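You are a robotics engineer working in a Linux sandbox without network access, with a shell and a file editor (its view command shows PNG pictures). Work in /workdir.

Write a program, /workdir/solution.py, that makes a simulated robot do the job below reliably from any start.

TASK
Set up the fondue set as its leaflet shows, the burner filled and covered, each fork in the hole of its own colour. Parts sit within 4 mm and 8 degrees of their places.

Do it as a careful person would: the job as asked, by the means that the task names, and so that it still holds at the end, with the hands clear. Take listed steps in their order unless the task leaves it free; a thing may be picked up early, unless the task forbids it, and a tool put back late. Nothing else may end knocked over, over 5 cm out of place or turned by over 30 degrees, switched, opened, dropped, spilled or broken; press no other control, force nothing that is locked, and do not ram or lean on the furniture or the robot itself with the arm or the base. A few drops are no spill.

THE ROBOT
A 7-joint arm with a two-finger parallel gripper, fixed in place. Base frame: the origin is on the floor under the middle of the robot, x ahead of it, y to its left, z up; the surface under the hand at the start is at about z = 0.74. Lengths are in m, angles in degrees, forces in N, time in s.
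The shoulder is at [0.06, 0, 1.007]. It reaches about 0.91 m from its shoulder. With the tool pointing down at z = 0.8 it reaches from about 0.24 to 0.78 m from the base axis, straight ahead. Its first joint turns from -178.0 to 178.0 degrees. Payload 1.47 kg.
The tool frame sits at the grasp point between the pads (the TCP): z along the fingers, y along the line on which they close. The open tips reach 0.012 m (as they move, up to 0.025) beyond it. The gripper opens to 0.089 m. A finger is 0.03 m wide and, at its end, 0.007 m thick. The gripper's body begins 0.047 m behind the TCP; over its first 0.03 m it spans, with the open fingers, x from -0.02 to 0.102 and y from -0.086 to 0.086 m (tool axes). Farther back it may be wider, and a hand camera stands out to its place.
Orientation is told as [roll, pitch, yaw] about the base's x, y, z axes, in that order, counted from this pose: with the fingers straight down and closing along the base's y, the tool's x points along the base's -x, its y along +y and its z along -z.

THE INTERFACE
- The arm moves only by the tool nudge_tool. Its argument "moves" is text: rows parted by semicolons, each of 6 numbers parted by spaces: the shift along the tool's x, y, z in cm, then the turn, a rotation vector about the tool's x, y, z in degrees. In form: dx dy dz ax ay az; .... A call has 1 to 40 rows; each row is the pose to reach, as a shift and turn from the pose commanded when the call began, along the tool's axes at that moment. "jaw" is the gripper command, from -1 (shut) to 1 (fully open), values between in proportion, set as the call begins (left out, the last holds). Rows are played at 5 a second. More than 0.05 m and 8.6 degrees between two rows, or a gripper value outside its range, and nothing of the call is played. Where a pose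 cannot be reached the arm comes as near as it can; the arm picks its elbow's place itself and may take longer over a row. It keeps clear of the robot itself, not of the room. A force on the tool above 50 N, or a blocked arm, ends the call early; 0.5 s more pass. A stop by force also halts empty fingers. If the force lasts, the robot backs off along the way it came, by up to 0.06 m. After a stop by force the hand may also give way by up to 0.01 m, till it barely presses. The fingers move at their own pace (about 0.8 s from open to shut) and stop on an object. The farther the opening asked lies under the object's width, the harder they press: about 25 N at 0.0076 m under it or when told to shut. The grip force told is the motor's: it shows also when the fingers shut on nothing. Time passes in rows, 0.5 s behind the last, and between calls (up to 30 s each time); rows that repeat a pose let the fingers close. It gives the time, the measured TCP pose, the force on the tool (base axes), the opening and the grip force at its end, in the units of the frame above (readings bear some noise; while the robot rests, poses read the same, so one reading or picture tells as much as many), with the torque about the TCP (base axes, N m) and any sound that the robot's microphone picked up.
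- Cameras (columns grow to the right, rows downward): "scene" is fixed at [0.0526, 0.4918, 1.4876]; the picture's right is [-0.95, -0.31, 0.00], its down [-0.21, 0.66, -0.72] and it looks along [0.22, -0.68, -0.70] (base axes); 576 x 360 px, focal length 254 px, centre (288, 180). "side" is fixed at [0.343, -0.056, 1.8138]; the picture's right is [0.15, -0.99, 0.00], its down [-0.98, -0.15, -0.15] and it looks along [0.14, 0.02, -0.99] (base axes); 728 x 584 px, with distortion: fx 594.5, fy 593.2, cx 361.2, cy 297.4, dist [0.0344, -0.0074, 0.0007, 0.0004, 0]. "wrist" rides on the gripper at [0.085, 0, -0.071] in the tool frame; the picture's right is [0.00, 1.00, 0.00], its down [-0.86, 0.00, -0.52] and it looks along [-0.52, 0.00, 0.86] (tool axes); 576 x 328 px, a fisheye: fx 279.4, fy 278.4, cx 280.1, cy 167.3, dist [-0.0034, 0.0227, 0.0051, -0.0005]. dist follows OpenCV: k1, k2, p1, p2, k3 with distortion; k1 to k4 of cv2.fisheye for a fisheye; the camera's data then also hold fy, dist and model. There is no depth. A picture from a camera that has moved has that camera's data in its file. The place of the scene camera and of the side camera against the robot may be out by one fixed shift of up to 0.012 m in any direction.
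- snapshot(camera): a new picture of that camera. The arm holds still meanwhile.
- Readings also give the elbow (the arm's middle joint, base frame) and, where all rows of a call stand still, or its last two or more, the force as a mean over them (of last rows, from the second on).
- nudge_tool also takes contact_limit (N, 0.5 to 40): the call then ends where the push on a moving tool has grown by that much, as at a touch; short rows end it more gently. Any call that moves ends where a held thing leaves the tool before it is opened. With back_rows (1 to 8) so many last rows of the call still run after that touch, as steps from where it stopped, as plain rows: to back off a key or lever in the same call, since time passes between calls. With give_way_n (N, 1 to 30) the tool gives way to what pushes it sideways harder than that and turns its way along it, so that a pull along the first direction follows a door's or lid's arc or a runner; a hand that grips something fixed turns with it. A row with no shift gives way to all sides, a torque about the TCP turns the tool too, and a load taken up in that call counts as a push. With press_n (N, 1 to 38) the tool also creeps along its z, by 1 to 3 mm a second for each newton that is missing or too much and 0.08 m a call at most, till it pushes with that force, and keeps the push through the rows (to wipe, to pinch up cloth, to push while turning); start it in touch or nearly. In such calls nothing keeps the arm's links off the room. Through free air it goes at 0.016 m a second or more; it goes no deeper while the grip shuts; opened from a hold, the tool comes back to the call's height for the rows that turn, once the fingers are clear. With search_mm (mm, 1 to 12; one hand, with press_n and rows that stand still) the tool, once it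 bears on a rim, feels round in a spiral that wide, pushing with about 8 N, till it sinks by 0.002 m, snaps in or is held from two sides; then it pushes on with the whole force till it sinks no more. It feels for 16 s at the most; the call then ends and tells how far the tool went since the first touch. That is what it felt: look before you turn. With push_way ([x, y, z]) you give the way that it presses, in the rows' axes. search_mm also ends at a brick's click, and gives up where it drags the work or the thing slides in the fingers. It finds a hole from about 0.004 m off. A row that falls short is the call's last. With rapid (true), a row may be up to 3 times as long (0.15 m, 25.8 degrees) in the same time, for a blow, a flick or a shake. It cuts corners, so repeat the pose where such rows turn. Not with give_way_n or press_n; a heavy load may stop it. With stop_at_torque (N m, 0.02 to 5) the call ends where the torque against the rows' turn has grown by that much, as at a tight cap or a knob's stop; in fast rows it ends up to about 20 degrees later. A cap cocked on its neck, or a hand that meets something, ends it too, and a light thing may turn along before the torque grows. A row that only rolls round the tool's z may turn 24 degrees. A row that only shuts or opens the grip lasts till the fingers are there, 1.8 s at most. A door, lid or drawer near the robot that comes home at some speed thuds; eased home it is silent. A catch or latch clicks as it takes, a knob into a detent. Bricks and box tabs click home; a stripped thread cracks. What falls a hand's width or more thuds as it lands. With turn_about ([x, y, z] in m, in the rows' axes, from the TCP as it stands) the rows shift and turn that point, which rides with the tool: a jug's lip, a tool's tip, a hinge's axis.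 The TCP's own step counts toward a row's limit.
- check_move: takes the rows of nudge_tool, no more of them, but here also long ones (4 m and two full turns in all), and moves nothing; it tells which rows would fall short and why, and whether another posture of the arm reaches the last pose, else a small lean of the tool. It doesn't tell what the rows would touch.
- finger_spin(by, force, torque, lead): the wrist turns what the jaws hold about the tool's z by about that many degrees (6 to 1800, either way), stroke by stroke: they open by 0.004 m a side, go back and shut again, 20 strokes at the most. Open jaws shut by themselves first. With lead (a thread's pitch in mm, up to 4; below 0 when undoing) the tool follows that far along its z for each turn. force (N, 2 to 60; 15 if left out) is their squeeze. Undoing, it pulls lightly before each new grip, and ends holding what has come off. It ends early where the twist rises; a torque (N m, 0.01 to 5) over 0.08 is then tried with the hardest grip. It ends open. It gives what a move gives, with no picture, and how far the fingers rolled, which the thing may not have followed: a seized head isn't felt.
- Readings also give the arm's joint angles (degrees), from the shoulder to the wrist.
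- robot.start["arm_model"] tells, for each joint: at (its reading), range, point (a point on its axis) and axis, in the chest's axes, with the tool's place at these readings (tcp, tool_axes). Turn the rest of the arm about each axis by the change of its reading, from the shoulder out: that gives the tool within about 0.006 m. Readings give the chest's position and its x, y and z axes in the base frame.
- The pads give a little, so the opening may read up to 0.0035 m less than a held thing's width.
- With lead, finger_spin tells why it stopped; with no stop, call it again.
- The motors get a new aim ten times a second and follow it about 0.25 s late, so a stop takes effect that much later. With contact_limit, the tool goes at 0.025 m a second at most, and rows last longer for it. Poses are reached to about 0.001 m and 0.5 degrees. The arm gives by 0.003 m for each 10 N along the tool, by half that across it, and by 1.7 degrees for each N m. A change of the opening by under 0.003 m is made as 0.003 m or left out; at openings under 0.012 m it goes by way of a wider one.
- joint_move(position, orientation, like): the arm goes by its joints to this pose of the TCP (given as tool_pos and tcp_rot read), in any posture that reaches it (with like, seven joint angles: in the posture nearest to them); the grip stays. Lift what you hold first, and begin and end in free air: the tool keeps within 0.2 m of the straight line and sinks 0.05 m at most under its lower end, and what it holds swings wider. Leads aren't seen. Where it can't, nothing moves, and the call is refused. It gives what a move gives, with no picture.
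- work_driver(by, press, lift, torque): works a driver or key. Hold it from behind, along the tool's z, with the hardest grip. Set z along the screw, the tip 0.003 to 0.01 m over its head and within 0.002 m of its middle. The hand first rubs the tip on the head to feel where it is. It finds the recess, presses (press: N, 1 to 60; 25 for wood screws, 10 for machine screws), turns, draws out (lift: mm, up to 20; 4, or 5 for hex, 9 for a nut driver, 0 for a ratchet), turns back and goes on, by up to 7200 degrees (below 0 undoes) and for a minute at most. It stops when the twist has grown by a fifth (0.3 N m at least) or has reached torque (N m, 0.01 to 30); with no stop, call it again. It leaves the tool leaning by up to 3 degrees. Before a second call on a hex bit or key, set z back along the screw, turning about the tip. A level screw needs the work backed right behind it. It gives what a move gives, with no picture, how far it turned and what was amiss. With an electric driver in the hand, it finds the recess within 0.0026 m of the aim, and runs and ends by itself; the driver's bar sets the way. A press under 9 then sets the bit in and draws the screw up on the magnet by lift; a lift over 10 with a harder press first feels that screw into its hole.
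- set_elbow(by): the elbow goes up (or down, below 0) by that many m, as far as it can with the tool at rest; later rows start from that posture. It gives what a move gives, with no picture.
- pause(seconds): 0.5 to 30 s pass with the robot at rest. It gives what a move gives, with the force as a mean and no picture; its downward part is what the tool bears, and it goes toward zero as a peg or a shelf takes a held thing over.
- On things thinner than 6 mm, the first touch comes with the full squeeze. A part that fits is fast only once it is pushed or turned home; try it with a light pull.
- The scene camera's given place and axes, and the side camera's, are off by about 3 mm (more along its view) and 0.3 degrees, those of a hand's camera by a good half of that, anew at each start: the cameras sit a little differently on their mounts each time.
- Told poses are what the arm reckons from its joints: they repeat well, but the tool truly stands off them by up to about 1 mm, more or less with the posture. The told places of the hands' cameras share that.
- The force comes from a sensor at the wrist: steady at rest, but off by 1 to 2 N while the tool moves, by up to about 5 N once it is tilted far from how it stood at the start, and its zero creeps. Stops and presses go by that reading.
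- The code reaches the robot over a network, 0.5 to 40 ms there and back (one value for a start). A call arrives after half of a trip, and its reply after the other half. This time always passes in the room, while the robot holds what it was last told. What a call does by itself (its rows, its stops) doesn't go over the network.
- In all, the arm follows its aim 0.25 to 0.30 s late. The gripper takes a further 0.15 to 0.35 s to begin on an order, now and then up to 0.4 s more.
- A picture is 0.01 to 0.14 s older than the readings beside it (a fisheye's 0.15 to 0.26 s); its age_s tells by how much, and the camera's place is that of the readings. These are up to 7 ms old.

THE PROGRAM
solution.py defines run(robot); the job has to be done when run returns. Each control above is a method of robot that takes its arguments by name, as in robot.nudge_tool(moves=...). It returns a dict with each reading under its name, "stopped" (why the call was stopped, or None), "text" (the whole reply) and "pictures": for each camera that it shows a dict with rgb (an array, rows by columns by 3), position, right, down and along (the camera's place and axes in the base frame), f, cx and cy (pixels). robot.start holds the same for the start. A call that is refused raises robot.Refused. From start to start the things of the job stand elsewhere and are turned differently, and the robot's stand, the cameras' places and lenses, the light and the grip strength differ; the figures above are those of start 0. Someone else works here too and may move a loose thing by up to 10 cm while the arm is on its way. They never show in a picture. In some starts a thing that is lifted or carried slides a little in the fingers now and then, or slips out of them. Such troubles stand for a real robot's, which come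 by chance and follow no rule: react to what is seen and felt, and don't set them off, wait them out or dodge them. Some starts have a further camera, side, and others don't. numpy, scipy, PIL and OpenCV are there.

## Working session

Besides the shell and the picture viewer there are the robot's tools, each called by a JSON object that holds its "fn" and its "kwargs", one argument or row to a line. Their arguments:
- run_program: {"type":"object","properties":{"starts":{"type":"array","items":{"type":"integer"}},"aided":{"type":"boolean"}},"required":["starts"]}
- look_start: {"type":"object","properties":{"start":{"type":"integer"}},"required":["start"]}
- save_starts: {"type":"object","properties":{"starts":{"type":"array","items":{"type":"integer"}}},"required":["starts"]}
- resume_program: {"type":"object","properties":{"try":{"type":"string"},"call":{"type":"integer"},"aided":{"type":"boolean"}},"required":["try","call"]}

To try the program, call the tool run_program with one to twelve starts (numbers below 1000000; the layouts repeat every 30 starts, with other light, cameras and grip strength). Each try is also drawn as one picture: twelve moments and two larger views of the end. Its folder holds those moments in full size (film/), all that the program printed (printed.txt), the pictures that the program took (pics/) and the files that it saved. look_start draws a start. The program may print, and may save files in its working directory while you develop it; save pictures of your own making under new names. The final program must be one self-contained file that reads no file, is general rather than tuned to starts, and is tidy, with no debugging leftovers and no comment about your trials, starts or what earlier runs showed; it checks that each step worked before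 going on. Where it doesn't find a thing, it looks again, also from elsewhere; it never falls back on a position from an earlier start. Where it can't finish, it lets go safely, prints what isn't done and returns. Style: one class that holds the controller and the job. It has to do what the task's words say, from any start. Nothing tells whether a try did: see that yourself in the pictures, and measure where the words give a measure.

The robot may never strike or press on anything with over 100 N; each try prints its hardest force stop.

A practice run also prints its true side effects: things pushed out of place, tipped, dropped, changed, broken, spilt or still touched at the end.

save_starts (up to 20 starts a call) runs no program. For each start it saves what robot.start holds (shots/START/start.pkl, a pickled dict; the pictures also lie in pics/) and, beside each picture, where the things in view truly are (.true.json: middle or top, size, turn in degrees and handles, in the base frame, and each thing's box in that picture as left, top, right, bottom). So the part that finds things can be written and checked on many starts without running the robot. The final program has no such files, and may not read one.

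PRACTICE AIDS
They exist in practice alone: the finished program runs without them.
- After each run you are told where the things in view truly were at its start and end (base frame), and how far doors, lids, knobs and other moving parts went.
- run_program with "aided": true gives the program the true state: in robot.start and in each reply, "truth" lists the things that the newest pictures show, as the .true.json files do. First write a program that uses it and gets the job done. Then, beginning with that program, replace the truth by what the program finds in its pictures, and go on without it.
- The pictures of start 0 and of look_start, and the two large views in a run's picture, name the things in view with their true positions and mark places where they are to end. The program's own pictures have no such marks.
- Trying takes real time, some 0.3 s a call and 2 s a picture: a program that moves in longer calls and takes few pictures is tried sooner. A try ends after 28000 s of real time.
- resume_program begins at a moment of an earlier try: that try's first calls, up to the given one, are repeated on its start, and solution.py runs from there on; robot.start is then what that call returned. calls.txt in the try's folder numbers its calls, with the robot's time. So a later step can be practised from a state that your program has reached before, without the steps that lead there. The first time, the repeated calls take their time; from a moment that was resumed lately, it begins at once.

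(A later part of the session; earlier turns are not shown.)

```bash
cd /workdir; cat sheet.py; ls runs/053_start128/pics | sed -n 1,60p | tr '\n' ' '; ls runs/056_start128 runs/056_start128/pics; cat runs/056_start128/printed.txt | cut -c1-300; cat runs/056_start128/solution.py
```

```text
import cv2,numpy as np,json,sys,glob
r=sys.argv[1]; ims=[]
for n in map(int,sys.argv[2:]):
    im=cv2.imread(f'runs/{r}/pics/{n:03d}_wrist.png'); cv2.putText(im,f'{n}',(5,22),0,0.8,(0,0,255),2); ims.append(im)
while len(ims)%3: ims.append(0*ims[0])
cv2.imwrite('v/m.png',np.vstack([np.hstack(ims[i:i+3]) for i in range(0,len(ims),3)]))
000_scene.json 000_scene.png 000_side.json 000_side.png 000_wrist.json 000_wrist.png 003_wrist.json 003_wrist.png 007_wrist.json 007_wrist.png 011_wrist.json 011_wrist.png 014_wrist.json 014_wrist.png 018_wrist.json 018_wrist.png 021_wrist.json 021_wrist.png 025_wrist.json 025_wrist.png 029_wrist.json 029_wrist.png 033_wrist.json 033_wrist.png 036_wrist.json 036_wrist.png 041_wrist.json 041_wrist.png 045_wrist.json 045_wrist.png 056_wrist.json 056_wrist.png 067_wrist.json 067_wrist.png 071_wrist.json 071_wrist.png 074_wrist.json 074_wrist.png 085_wrist.json 085_wrist.png 095_wrist.json 095_wrist.png 100_wrist.json 100_wrist.png 103_wrist.json 103_wrist.png 112_wrist.json 112_wrist.png 123_wrist.json 123_wrist.png 128_wrist.json 128_wrist.png 131_wrist.json 131_wrist.png 141_wrist.json 141_wrist.png 151_wrist.json 151_wrist.png 156_wrist.json 156_wrist.png runs/056_start128:
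calls.txt
film
film.png
pics
printed.txt
solution.py

runs/056_start128/pics:
168_wrist.json
168_wrist.png
t: 249.8
tool_pos: [0.4799, 0.274, 0.8816]
tcp_rot: [0.0, 0.2, -135.3]
ft_force: [-0.4, -0.2, -1.3]
wrist_torque: [0.02, -0.05, -0.02]
width: 0.0163
grasp_force: 27.9
joint angles: [1.4, 13.6, 33.3, 117.4, -9.5, 51.4, -4.8]
elbow: [0.171, 0.0321, 1.2809]
joints allow a turn about the tool's z of: [180.0, -200.0]
chest position: [0.0, -0.0001, 1.0071]
chest axes: [[1.0, 0.0, 0.0], [0.0, 1.0, 0.0], [0.0, 0.0, 1.0]]
def run(robot):
    r=robot.start; print(r['text'][:700])
    robot.snapshot(camera='wrist')
```

```bash
cd /workdir && grep -n "LEG\|HOLDER\|RACK" src/b_shapes.py; sed -n 95,225p src/b_shapes.py
```

```text
191:LEG = make_shape(
223:RACK = make_shape(boxes=[((-45, -70, -4), (45, 70, 64))], holed=True)
224:HOLDER = make_shape(boxes=[((-17, -72, -3), (17, 72, 12))], holed=True)


def skin(shape):
    """Points spread over a shape's outer faces."""
    points = [grid(*box.T) for box in shape.boxes]
    for x, y, _, outer, low, high in shape.tubes:
        count = int(np.clip(outer * 700, 8, 36))
        points += [hoop(outer, z, count) + [x, y, 0] for z in np.linspace(low, high, int((high - low) / 0.014) + 2)]
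    return np.vstack(points)


def distance(thing, points, filled=False):
    """How far points lie outside a thing's solid; filled counts its hollows as solid."""
    local = inside(thing.pose.astype(points.dtype), points)
    nearest = np.full(points.shape[:-1], np.inf, points.dtype)
    for x, y, inner, outer, low, high in thing.shape.tubes.tolist():
        r, z = np.sqrt((local[..., 0] - x) ** 2 + (local[..., 1] - y) ** 2), local[..., 2]
        across = np.maximum(r - outer, inner - r) if inner and not filled else r - outer
        along = np.maximum(z - high, low - z)
        nearest = np.minimum(nearest, np.where((across > 0) & (along > 0), np.sqrt(across ** 2 + along ** 2),
                                               np.maximum(across, along)))
    for low, high in thing.shape.boxes.astype(points.dtype):
        out = np.maximum(low - local, local - high)
        nearest = np.minimum(nearest, length(np.maximum(out, 0)) + np.minimum(out.max(-1), 0))
    return nearest


def relief(things, low, high):
    """The highest solid point of these things within a box, for each cell of its floor."""
    heights = np.full(np.int32((high - low)[:2] / CELL) + 1, low[2], np.float32)
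    for thing in things:
        corners = carry(thing.pose, thing.shape.skin)
        first, last = np.maximum(corners.min(0), low), np.minimum(corners.max(0), high)
        points = np.float32(grid(*(np.arange(b, a, -0.002) for a, b in zip(first, last))))
        points = points[distance(thing, points) < 0.0005]
        np.maximum.at(heights, tuple(np.int32((points - low)[:, :2] / CELL - 1e-3).T), points[:, 2])
    return heights


def resting(shape, leans, things, low, high, stride):
    """Poses of a thing at rest on others within a box: at every stride-th cell, those that no nearby lean lets sink."""
    border = int(length(shape.skin - shape.balance).max() / CELL) + 2
    heights = relief(things, low - [border * CELL, border * CELL, 0], high + [border * CELL, border * CELL, 0])
    heights[heights > high[2] - 1e-4] = 9
    rows, columns = (np.arange(border, size - border, stride) for size in heights.shape)
    spots, poses = low[:2] + (grid(rows, columns) - border + 0.5) * CELL, []
    ways, angles = np.transpose([(way, angle) for angle in leans for way in np.linspace(
        0, 360, int(np.ceil(30 * np.sin(np.radians(angle)) ** 0.6 - 0.1)) or 1, endpoint=False)])
    tilts = spin(ways) @ spin(angles, [0, 1, 0]) @ spin(-ways * bool(shape.period))
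    for rotations in tilts @ spin(np.arange(0, shape.period or 1, 15))[:, None]:
        levels = np.zeros((len(tilts), len(rows), len(columns)), np.float32)
        for level, points in zip(levels, np.float32((shape.skin - shape.balance) @ rotations.transpose(0, 2, 1))):
            for (i, j), z in zip(np.int32(np.round(points[:, :2] / CELL)) + border, points[:, 2]):
                np.maximum(level, heights[i::stride, j::stride][:len(rows), :len(columns)] - z, out=level)
        levels = levels.reshape(len(tilts), -1)
        for level, rotation in zip(levels, rotations):
            steady = (level < levels[rotations[:, :, 2] @ rotation[:, 2] > 0.96].min(0) + 0.0005) & (level < 2)
            poses.append(np.float32(frame(np.c_[spots, level][steady], rotation) @ frame(-shape.balance)))
    return np.concatenate(poses)


def fork_shape(colour):
    return make_shape(
        tubes=at(AXIS, (0, 1.5, 0, 56), (0, 4.3, 56, 68.3), (0, 7, 68.3, 128.5), (0, 5.3, 128.5, 130.8)),
        rims=circles(AXIS, (5.3, 130.8)), edges=circles(AXIS, (7, 107.5), (7, 68.3)),
        walls=at(AXIS, (7, 69, 128), (1.5, 24, 52)),
        paint=[(colour, np.vstack([rod(112, 128), hoop(3.5, 129, 4)]), hoop(15, 126, 4)), ("brown", rod(71, 92))])


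PLATE = make_shape(
    tubes=at(AXIS, (0, 91, 0, 9.3), (26.2, 29.5, 9.3, 13.5)) + at(SOCKETS, (5.5, 11, 9.3, 21)),
    rims=circles(AXIS, (91, 9.3)) + circles(SOCKETS, (5.5, 21), (11, 21)),
    edges=circles(AXIS, (91, 0)) + circles(SOCKETS, (11, 9.3)),
    paint=[("iron", np.vstack([hoop(45, 9, 6), hoop(83, 9)]), hoop(100, 0))], period=120, fixed=True)
CUP = make_shape(
    tubes=at(AXIS, (22.5, 25, 0, 24.4), (0, 23, 0, 3.7)),
    rims=circles(AXIS, (24.4, 24.4), (22.5, 24.4)), edges=circles(AXIS, (22.5, 3.7), (25, 0)),
    soles=circles(AXIS, (24.9, -0.1), (25, 24)), walls=at(AXIS, (25, 1, 23.5)),
    paint=[("steel", np.vstack([hoop(9, 12, 6), hoop(17, 15, 6)]), hoop(36, 12, 6))])
GEL = make_shape(
    tubes=at(AXIS, (0, 20.5, 0, 30.3)),
    rims=circles(AXIS, (19.3, 30.5)), edges=circles(AXIS, (20.5, 25), (20.5, 4.9)),
    soles=circles(AXIS, (20.3, -0.1)), walls=at(AXIS, (20.5, 2, 29)),
    paint=[("gel", facing(np.vstack([hoop(7, 30, 4), hoop(15, 30, 8)]), UP), hoop(28, 30, 6)),
           ("gel", facing(hoop(20.5, 15), hoop(1, 0))), ("bare", facing(hoop(11, 0, 5), -UP))])
COLLAR = make_shape(
    tubes=at(AXIS, (26, 28.5, 0, 25.3), (16.4, 28.5, 21, 25.3)),
    rims=circles(AXIS, (27.3, 25.5), (16.9, 25.5)), edges=circles(AXIS, (28.5, 0), (16.2, 22)),
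    soles=circles(AXIS, (25.8, 0), (28.5, 24)), walls=at(AXIS, (28.5, 1, 24)),
    paint=[("brass", np.vstack([hoop(20, 24, 8), hoop(25, 22, 8)]), hoop(40, 12, 6))])
SNUFFER = make_shape(
    tubes=at(AXIS, (0, 15, 0, 4), (0, 22.1, 4, 7.5), (0, 7.6, 7.5, 24)),
    rims=circles(AXIS, (22.1, 7.5), (6.6, 24)), edges=circles(AXIS, (7.4, 8)),
    soles=circles(AXIS, (22.1, 4), (15, 0)), walls=at(AXIS, (7.6, 9, 22)),
    paint=[("black", facing(np.vstack([rod(12, 22), hoop(4, 18, 4)]), UP)), ("steel", hoop(17.5, 7.5, 10)),
           ("steel", facing(hoop(8, 0, 6), -UP))])
LEG = make_shape(
    tubes=at(AXIS, (0, 2.8, 0, 100.4), (0, 4.7, 2.8, 97.6), (0, 8.35, 10.3, 90.1)),
    rims=circles(AXIS, (8.35, 90.1), (2.8, 100.4)), edges=circles(AXIS, (8.35, 10.3), (2.8, 0)),
    walls=at(AXIS, (8.35, 10.3, 90.1), (4.7, 91, 97.6), (4.7, 2.8, 9.4)),
    paint=[("iron", np.vstack([rod(20, 96, 8), hoop(5, 84, 4)]), hoop(18, 88, 4))])
RING = make_shape(
    tubes=at(AXIS, (46.2, 61.5, 0, 11.6)) + at(SOCKETS, (6.7, 11.25, 0, 11.9)),
    rims=circles(AXIS, (47, 11.6), (61.3, 11.6)) + circles(SOCKETS, (6.7, 11.9), (11.25, 11.9)),
    edges=circles(AXIS, (47, 0), (61.3, 0)) + circles(SOCKETS, (11.25, 0)),
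    paint=[("iron", np.vstack([hoop(54, 8), *(hoop(9, 9, 3) + socket for socket in SOCKETS)]),
            np.vstack([hoop(34, 6, 6), hoop(74, 6, 6)]))], period=120)
POT = make_shape(
    tubes=at(AXIS, (0, 45, 0, 7.5), (0, 57, 7.5, 10.5), (53.3, 57.5, 7.5, 67.5)),
    boxes=[((-15, 56, 50), (15, 75, 55)), ((-15, -75, 50), (15, -56, 55))],
    rims=circles(AXIS, (56.3, 67.5)) + [edge for s in (1, -1) for edge in lines(
        (-14.8, 58 * s, 55), (-14.8, 75 * s, 55), (14.8, 75 * s, 55), (14.8, 58 * s, 55))],
    edges=circles(AXIS, (56.6, 7.9), (53.5, 10.3)), walls=at(AXIS, (57.5, 10, 64)),
    paint=[("cream", np.vstack([hoop(25, 66, 4), hoop(48, 66)]), hoop(66, 66, 6)),
           ("red", grid([-11, 11], [-70, -64, 64, 70], [54]), grid([-20, 20], [-69, 69], [54]))], period=180)
FORK_RING = make_shape(
    tubes=at(AXIS, (48, 52, 0, 7), (15.8, 60, 7, 9.3), (15.8, 18.8, 9.3, 27)) + at(HOLES, (5.2, 8.8, 9.3, 20.6)),
    rims=circles(AXIS, (60.1, 9.3), (15.8, 27), (19.2, 27)) + circles(HOLES, (8.8, 20.6)),
    edges=circles(AXIS, (15.8, 7.4)) + circles(HOLES, (5.2, 20.6)),
    soles=circles(AXIS, (60.1, 6.9), (15.7, 6.9), (51.5, -0.1)),
    paint=[*((colour, facing(hoop(7, 19.5, 3) + hole, UP)) for colour, hole in zip(COLOURS, HOLES)),
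           ("steel", hoop(54, 9, 6)), ("steel", facing(hoop(27, 7, 6), -UP), facing(hoop(9, 7, 4), -UP))], period=360)
LEAFLET = make_shape(
    boxes=[((0, -210, 0), (40, 210, 300))],
    rims=lines((0, 210, 200), (0, 210, 0), (0, -210, 0), (0, -210, 200), count=20),
    paint=[("white", grid([0], np.linspace(-203, 203, 8), [7]), grid([0], np.linspace(-150, 150, 4), [-14])),
           ("white", grid([0], [-203, 203], [50, 100, 150]), grid([0], [-222, 222], [30, 80]))], period=360)
BOARD = make_shape(boxes=[((-105, -360, -12), (215, 360, 0))], fixed=True)
RACK = make_shape(boxes=[((-45, -70, -4), (45, 70, 64))], holed=True)
HOLDER = make_shape(boxes=[((-17, -72, -3), (17, 72, 12))], holed=True)
TABLE = make_shape(boxes=[((-2000, -2000, -300), (2000, 2000, 0))], fixed=True)
```

```bash
cd /workdir; python3 sheet.py 053_start128 141 151 156 && cp runs/056_start128/pics/168_wrist.png v/r168.png; ls runs/053_start128/pics | grep png | tr '\n' ' '; ls runs/055_start128/pics runs/054_start128/pics
```

```text
000_scene.png 000_side.png 000_wrist.png 003_wrist.png 007_wrist.png 011_wrist.png 014_wrist.png 018_wrist.png 021_wrist.png 025_wrist.png 029_wrist.png 033_wrist.png 036_wrist.png 041_wrist.png 045_wrist.png 056_wrist.png 067_wrist.png 071_wrist.png 074_wrist.png 085_wrist.png 095_wrist.png 100_wrist.png 103_wrist.png 112_wrist.png 123_wrist.png 128_wrist.png 131_wrist.png 141_wrist.png 151_wrist.png 156_wrist.png 159_wrist.png 172_wrist.png 176_wrist.png 179_wrist.png 182_wrist.png 187_wrist.png 191_wrist.png 194_wrist.png 197_wrist.png 202_wrist.png 205_wrist.png 214_wrist.png 217_wrist.png 220_wrist.png 224_wrist.png 227_wrist.png 230_wrist.png 239_wrist.png 242_wrist.png 245_wrist.png 249_wrist.png 252_wrist.png 255_wrist.png 264_wrist.png 267_wrist.png 270_wrist.png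 273_wrist.png 277_wrist.png 280_wrist.png 288_wrist.png 292_wrist.png 295_wrist.png 298_wrist.png 304_wrist.png 307_wrist.png 316_wrist.png 326_wrist.png 330_wrist.png 333_wrist.png 336_wrist.png 340_wrist.png 344_wrist.png 348_wrist.png 352_wrist.png 357_wrist.png 360_wrist.png 363_wrist.png 367_wrist.png 370_wrist.png 374_wrist.png 377_wrist.png 380_wrist.png 384_wrist.png 387_wrist.png 390_wrist.png 394_wrist.png 398_wrist.png 401_wrist.png 404_wrist.png 407_wrist.png 411_wrist.png 414_wrist.png 417_wrist.png 420_wrist.png 423_wrist.png 426_wrist.png 429_wrist.png 434_wrist.png 437_wrist.png 440_wrist.png 443_wrist.png runs/054_start128/pics:
168_wrist.json
168_wrist.png

runs/055_start128/pics:
166_wrist.json
166_wrist.png
```

View /workdir/runs/056_start128/pics/168_wrist.png

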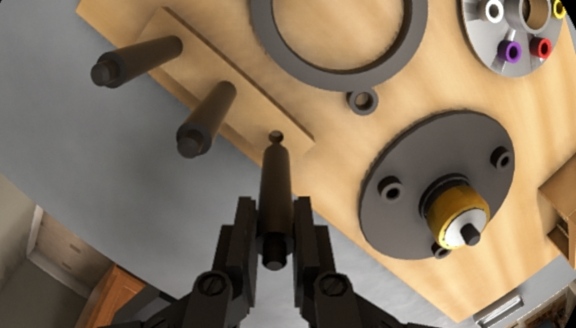

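```bash
cd /workdir && python3 - <<'E'
import cv2,numpy as np
fs=['runs/053_start128/pics/159_wrist.png','runs/055_start128/pics/166_wrist.png','runs/056_start128/pics/168_wrist.png','runs/053_start128/pics/172_wrist.png','runs/053_start128/pics/176_wrist.png','runs/053_start128/pics/179_wrist.png']
ims=[cv2.imread(f) for f in fs]
for im,f in zip(ims,fs): cv2.putText(im,f[5:8]+' '+f[-13:-10],(5,22),0,0.8,(0,0,255),2)
cv2.imwrite('v/m.png',np.vstack([np.hstack(ims[:3]),np.hstack(ims[3:])]))
E
cat runs/055_start128/printed.txt | head -8; cat runs/054_start128/printed.txt | head -8
```

```text
t: 248.7
tool_pos: [0.4797, 0.2742, 0.8572]
tcp_rot: [0.0, 0.1, -135.3]
ft_force: [-0.5, -0.4, -1.2]
wrist_torque: [0.06, -0.07, -0.01]
width: 0.0163
grasp_force: 27.9
joint angles: [2.1, 16.2, 32.6, 118.8, -11.6, 48.0, -3.3]
t: 250.5
tool_pos: [0.4884, 0.2646, 0.883]
tcp_rot: [0.1, -0.3, -136.7]
ft_force: [-0.4, -0.2, 0.1]
wrist_torque: [0.02, -0.06, -0.02]
width: 0.0
grasp_force: 21.0
joint angles: [1.0, 14.1, 32.5, 116.3, -9.7, 52.4, -4.6]
```

View /workdir/v/m.png

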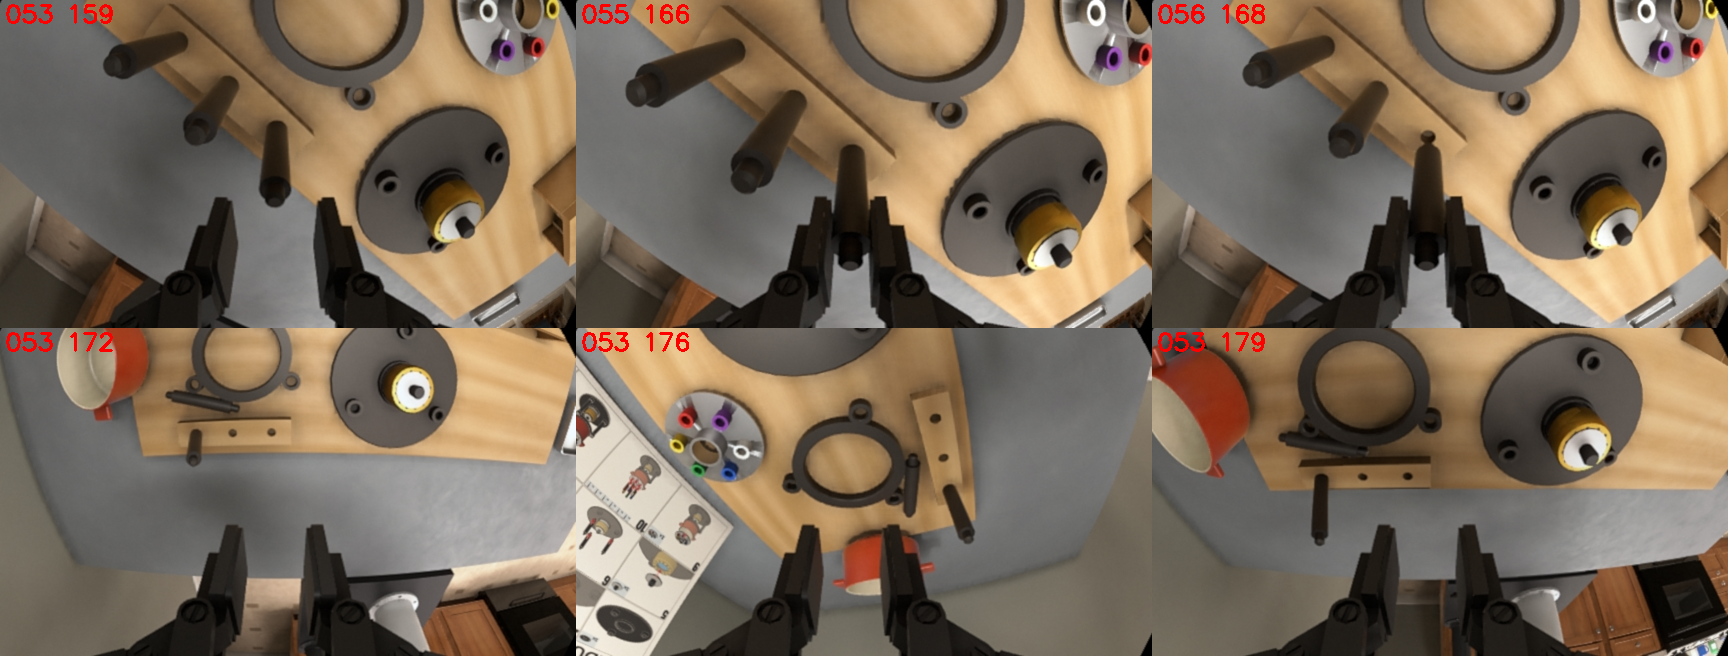

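```bash
cd /workdir && cat devrun.py; cat dev_solution.py; sed -n 262,273p src/e_job.py; cat ed.py
```

```text
"""Development wrapper: runs src/*.py with logging."""
import glob as _g, json, pickle, os, sys, time, traceback
for _f in sorted(_g.glob('/workdir/src/*.py')): exec(compile(open(_f).read(),_f,'exec'))
np.set_printoptions(precision=1,suppress=True,linewidth=200)
MAP={'burner cup':'burner cup','fuel gel':'fuel gel insert','collar':'brass burner collar','snuffer':'snuffer','pot ring':'iron pot ring','pot':'fondue pot','fork ring':'fork ring'}
def tname(n): return MAP.get(n) or ('iron leg' if n.startswith('leg') else n.replace(' fork',' fondue fork'))
LOG=None
def log(*a):
    print(*a,file=LOG,flush=True)
class Spy:
    def __init__(s,robot): s.r=robot; s.start=robot.start; s.Refused=robot.Refused; s.n=0; s.t=0; s.truth=[]; s.job=None; s.snaps=[]
    def __getattr__(s,name):
        f=getattr(s.r,name)
        def call(**k):
            s.n+=1
            try: o=f(**k)
            except s.Refused as e:
                log(f'   #{s.n} {name} REFUSED {e}'); raise
            if 'truth' in o and name=='snapshot':
                t=o['truth']; s.truth=t if isinstance(t,list) else t['things']
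            if name=='snapshot':
                j=s.job; log(f'   #{s.n} snap')
                s.snaps.append(dict(n=s.n,camera=k.get('camera'),tool=j.tool,width=j.width,mount=j.mount,truth=s.truth,held=j.held and j.held.name,in_hand=j.in_hand,plate=j.plate.pose,
                    parts={n:(p.pose,p.sure,p.placed) for n,p in j.parts.items()},furniture=[f.pose for f in j.furniture]))
            else:
                s.t=o['t']; ex={a:(round(b,3) if isinstance(b,float) else b) for a,b in k.items() if a not in('moves','position','orientation','like')}
                snd=[l for l in o['text'].split('\n') if 'sound' in l.lower() or 'heard' in l.lower()]
                log(f'   #{s.n} t{o["t"]:.0f} {name[:5]}',k.get('moves','').count(';')+1,ex or '',np.array(o['tool_pos'])*1000,np.array(o['tcp_rot']),'w%.1f'%(1000*o['width']),'F',np.array(o['ft_force']),'J3 %.0f J7 %.0f'%(o['joint angles'][2],o['joint angles'][6]),o['stopped'] or '',*snd)
            return o
        return call
def desc(part):
    if part.pose is None: return 'none'
    return '%s l%.0f h%.0f'%(middle(part.shape,part.pose)*1000,lean(part.pose),heading(part.pose))
_settle=settle
def settle(*a,**k):
    r=_settle(*a,**k); MARK.append(round(float(r[1]),2)); return r
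MARK=[]
_quality=quality
def quality(*a,**k):
    r=_quality(*a,**k)
    if k.get('tinted')==False and r[1]>0.5: MARK.append('e%.2f'%r[0])
    return r
class Dev(FondueJob):
    def err(s,part):
        T=[t for t in s.robot.truth if t['name']==tname(part.name)]
        if not T or part.pose is None: return ''
        c=middle(part.shape,part.pose); t=min(T,key=lambda t:length(c-t['centre'])); e=(c-t['centre'])*1000
        return 'ERR %s tilt %d yaw %d'%(e,t['tilt'],t['yaw'])
    def travel(s,goal):
        if not hasattr(s,'rng'): s.rng=np.random.default_rng([CFG.get('seed',0),int(abs(s.robot.start['joint angles'][0])*10),int(s.robot.start['pictures']['wrist']['rgb'].sum()%9973)]); s.done=set()
        p=s.held; f=None
        if p and p.name not in s.done:
            s.done.add(p.name); D=CFG.get('drop',{})
            if p.name in D: f=D[p.name]
            elif ' fork' not in p.name and s.rng.random()<CFG.get('random',0): f=max(0,s.rng.uniform(-.3,1))
            elif ' fork' in p.name and s.rng.random()<CFG.get('forks',0): f=max(0,s.rng.uniform(-.3,1))
        if f is not None:
            st=s.route(goal)
            if st[0,2,3]>s.tool[2,3]+.001: s.move(st[0],step=.015)
            k=int((len(st)-1)*f)
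            if k: s.follow(st[:k+1])
            s.held=None; s.play([*st[k:k+5]]+[st[min(k+4,len(st)-1)]],jaw=float(min(1,(p.hold.width+.016)/.0445-1))); p.pose=s.tool@s.in_hand; log(' TEST DROP %.2f'%f)
            raise RuntimeError('drop %.1f'%f)
        return FondueJob.travel(s,goal)
    def tumble(s,p):
        rng=s.rng; H=float(CFG.get('height',.05))
        for _ in range(60):
            spot=s.on_board(*rng.uniform([-.06,-.3],[.17,.3])) if rng.random()<.6 else s.on_board(*polar(rng.uniform(.03,.1),rng.uniform(0,360))[:2])
            R=spin(rng.uniform(60,300))@DOWN@spin(rng.uniform(*CFG.get('pitch',(55,80))),[0,1,0]); T=frame(rotation=R)
            if R[2,0]<0: R=R@spin(-2*lean(frame(rotation=R@DOWN)),[0,1,0]); T=frame(rotation=R)
            pose=T@s.in_hand; c=middle(p.shape,pose); low=carry(pose,p.shape.skin)[:,2].min()
            T=frame(np.r_[spot[:2]-c[:2],spot[2]-low+rng.uniform(.6,1.4)*H+.015])@T
            pts=np.vstack([hand_points(p.hold.width+.02),carry(s.in_hand,p.shape.skin)])
            below=raised(T@s.in_hand,np.array([0,-.03,-.06,-.09]))
            if posture(s.arm,T,s.things(p))[1] and clearance(T,pts,s.things(p))>.012 and clearance(below,p.shape.skin,[t for t in s.things(p,*s.ground) if not getattr(t,'placed',0)]).min()>.025:
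                try: FondueJob.travel(s,T)
                except RuntimeError:
                    if not s.held: raise
                    continue
                s.held=None; s.set_jaw(min(.089,p.hold.width+.025)); log(' TEST TUMBLE',p.name); return
        raise RuntimeError('no tumble')
    def take(s,p):
        g,r=s.approach(p); s.straddle(p,g); s.pick(p,g); return r
    def collect(s):
        s.survey(); s.travel(s.aim)
        for n in CFG['collect']:
            p=s.parts[n]
            try:
                s.take(p); s.done.add(n); s.tumble(p); s.move(raised(s.aim,.04)); s.look_at(middle(p.shape,p.pose),.3,180)
                T=[t for t in s.robot.truth if t['name']==tname(n)]
                if not T: print(n,'lost'); p.pose=None; continue
                t=min(T,key=lambda t:length(middle(p.shape,p.pose)-t['centre'])); c=np.array(t['centre']); p.pose=frame(c-UP*p.shape.height/2); p.sure=False
                for yaw,far in ((60,.24),(300,.24),(130,.18)): s.look_at(c,far,yaw)
                log(' SAMPLE',n,s.robot.n); print(n,t['tilt'],end='; ')
            except RuntimeError as e:
                print(n,e,end='; '); s.held=None; s.recover(p)
    def run(s):
        if CFG.get('collect'): return s.collect()
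        if CFG.get('upset'):
            plain=s.set_up
            def upset(p):
                s.travel(s.aim)
                if p.name in CFG['upset']:
                    keep=p.holds; goals=[90] if s.rng.random()<CFG.get('side',.4) and p.name!='snuffer' else [90,180] if p.name!='snuffer' else [100]
                    try:
                        for g in goals:
                            h=Record(**{**vars(keep[-1 if len(keep)<2 else 1]),'tilts':[g] if g<180 else [180,165,150,135]}); p.holds=[h,h]
                            s.lay_down(s.take(p)); s.locate(p); log(' SAMPLE',p.name,s.robot.n); print(p.name,'upset',g,s.err(p),'l%.0f'%lean(p.pose))
                    except RuntimeError as e: print('upset',p.name,e); s.recover(p)
                    p.holds=keep
                plain(p)
            s.set_up=upset
        if CFG.get('only'):
            base0=s.set_up; s.set_up=lambda p: base0(p) if p.name in CFG['only'] else None
        if CFG.get('noforks'):
            base=s.set_up; s.set_up=lambda p: None if ' fork' in p.name else base(p)
        if CFG.get('state'):
            x=min(({x['n']:x for x in pickle.load(open(f'/workdir/runs/{r}/snaps.pkl','rb'))}[n] for r,n in CFG['state']),key=lambda x:length(x['tool'][:3,3]-s.tool[:3,3]))
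            lost=[k for k,(p,sure,placed) in x['parts'].items() if not placed][:CFG.get('count',1)]
            def restore():
                s.plate.pose=x['plate']; s.mount=x['mount']; s.ground+=[Record(shape=BOARD,pose=s.plate.pose),Record(shape=TABLE,pose=raised(s.plate.pose,-.012))]
                s.furniture=[Record(shape=sh,pose=p) for sh,p in zip((LEAFLET,RACK,HOLDER),x['furniture'])]
                for k,(p,sure,placed) in x['parts'].items():
                    q=s.parts[k]; q.pose,q.sure,q.placed=p,sure,placed
                    if not sure and not placed: q.origin=p
            s.survey=restore; base1=s.set_up; s.set_up=lambda p: base1(p) if p.name in lost else None
        FondueJob.run(s)
CFG=json.load(open('/workdir/cfg.json'))
_in_grip=in_grip
def in_grip(shape,pose,views):
    n=len(MARK); r=_in_grip(shape,pose,views); d=np.linalg.inv(pose)@r; del MARK[n+1:]
    MARK.append('%s'%((r[:3,3]-pose[:3,3])*1000)+'%.0f q%.2f'%(lean(d),_quality(shape,r,views,[],False)[0]))
    return r
def wrapm(name):
    base=getattr(FondueJob,name)
    def m(s,*a,**k):
        part=a[0] if a and hasattr(a[0],'name') else None; t0=time.process_time(); MARK.clear()
        if name in BIG: log(f'{name} {part.name if part else ""} ...')
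        try: r=base(s,*a,**k)
        except (RuntimeError,LookupError) as e:
            log(f' {name} !! {e}',MARK); raise
        extra=''
        if name=='choose_grip': extra='pitch %.0f open %.0f'%(lean(r[0]@frame(rotation=DOWN)),r[1]*1000)+(' hold %d rest %s l%.0f'%([h is part.hold for h in part.holds].index(True),r[2][:3,3]*1000,lean(r[2])) if r[2] is not None else '')
        if name=='feel': extra='left %.1f'%(r*1000)
        if name=='gauge' and s.held: extra='in hand %s'%(s.in_hand[:3,3]*1000)
        if name=='find': extra=str(r)
        log(f' {name}',part.name+' '+desc(part)+' '+s.err(part) if part else '',extra,' '.join(map(str,MARK)),'%.1fs'%(time.process_time()-t0)); MARK.clear()
        return r
    setattr(Dev,name,m)
BIG=('set_up','approach','shove','pick','place','recover','survey','let_go','lay_down')
for n in BIG+('find','look_around','choose_grip','inspect','gauge','check','feel','calibrate','centre'):
    if hasattr(FondueJob,n): wrapm(n)
def run(robot):
    global LOG
    LOG=open('events.txt','w'); spy=Spy(robot)
    if CFG.get('state'): spy.start={**robot.start,'pictures':pickle.load(open('/workdir/shots/0/start.pkl','rb'))['pictures']}
    job=Dev(spy); spy.job=job; t0=time.process_time()
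    try: job.run()
    except Exception: traceback.print_exc(file=LOG); print(traceback.format_exc()[-700:])
    finally:
        try: verdict(robot,job)
        except Exception as e: print('verdict',repr(e))
        pickle.dump(spy.snaps,open('snaps.pkl','wb')); print('calls',spy.n,'pics',len(spy.snaps),'t',spy.t,'cpu %.0f'%(time.process_time()-t0),'MB',__import__('resource').getrusage(0).ru_maxrss//1024)

def verdict(robot,job):
    if 'truth' not in robot.start: return
    T={}
    for cam in ('wrist','scene'):
        t=robot.snapshot(camera=cam)['truth']; t=t if isinstance(t,list) else t['things']
        for x in t: T[x['name']+str(x['centre'])]=x
    y0=round(job.plate.pose[1,3]/.005)*.005; y0=job.plate.pose[1,3] if 'y0' not in globals() else y0
    t=robot.start['truth']; t=t if isinstance(t,list) else t['things']
    for x in t:
        if x['name']=='red fondue fork': y0=x['centre'][1]+.18
    Z={'burner cup':773,'fuel gel':780,'collar':790,'snuffer':809,'pot ring':857,'pot':889,'fork ring':929}; out=[]; worst=0
    for n,p in job.parts.items():
        if not p.placed: continue
        want=np.array([550+1000*p.seat[0]+10*(n=='pot ring'),1000*(y0+p.seat[1]),Z.get(n,812 if 'leg' in n else 934)])
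        c=[x for x in T.values() if x['name']==tname(n)]
        if not c: out.append(n+'?'); continue
        x=min(c,key=lambda x:length(np.array(x['centre'])*1000-want)); e=np.array(x['centre'])*1000-want
        yaw=abs(wrap(x['yaw']+90,p.shape.period)) if p.shape.period else 0; worst=max(worst,length(e))
        if length(e)>2.4 or x['tilt']>3 or yaw>3: out.append('%s %s t%d y%d'%(n,e.round(),x['tilt'],yaw))
    print('worst %.1f'%worst,'; '.join(out))
import sys
sys.path.insert(0,'/workdir')
from devrun import run

    def inspect(self, part):
        """Finds a part anew from close by and from three sides; one that lies is seen from both its ends."""
        part.sure, way = False, np.degrees(np.arctan2(part.pose[1, 2], part.pose[0, 2])) % 180
        for yaw in way + np.array([0, 90, 180]) if on_side(part.pose) else (70, 180, 290):
            self.travel(self.viewpoint(middle(part.shape, part.pose), 0.17 + part.shape.radius, yaw, 0, slant=15))
            self.look_around(part)
        return self.find(part, 0.04)

    def locate(self, part):
        """Makes sure of a part's place: looks around where it was, then all over the board, until it is found."""
        if part.sure or part.pose is None and self.find(part):
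import re
A,B,C,D,E=['/workdir/src/'+f for f in ('a_geom.py','b_shapes.py','c_vision.py','d_plan.py','e_job.py')]
def sub(f,a,b):
    s=open(f).read(); assert s.count(a)==1,(f,s.count(a),a); open(f,'w').write(s.replace(a,b))
def fn(f,name,new):
    """replace a function or method by name"""
    s=open(f).read(); m=re.search(r'^( *)def '+name+r'\(',s,flags=re.M); assert m,name
    ind=m.group(1); end=re.compile(r'\n\n+(?= {0,%d}\S)'%len(ind)).search(s,m.end()); end=end.start() if end else len(s.rstrip('\n'))
    new=new.strip('\n')
    open(f,'w').write(s[:m.start()]+new+s[end:] if new else s[:m.start()]+s[end:].lstrip('\n'))
```

```bash
cd /workdir && ls runs/053_start128/film; python3 - <<'E'
import cv2,numpy as np,glob
fs=sorted(glob.glob('runs/053_start128/film/*'))
print([(f[-20:],cv2.imread(f).shape) for f in fs[-3:]])
im=cv2.imread('runs/053_start128/film.png'); print(im.shape)
E
```

```text
00_0s.png
01_27s.png
02_79s.png
03_110s.png
04_142s.png
05_184s.png
06_246s.png
07_323s.png
08_403s.png
09_506s.png
10_635s.png
11_780s.png
[('128/film/09_506s.png', (400, 640, 3)), ('128/film/10_635s.png', (400, 640, 3)), ('128/film/11_780s.png', (400, 640, 3))]
(1000, 1280, 3)
```

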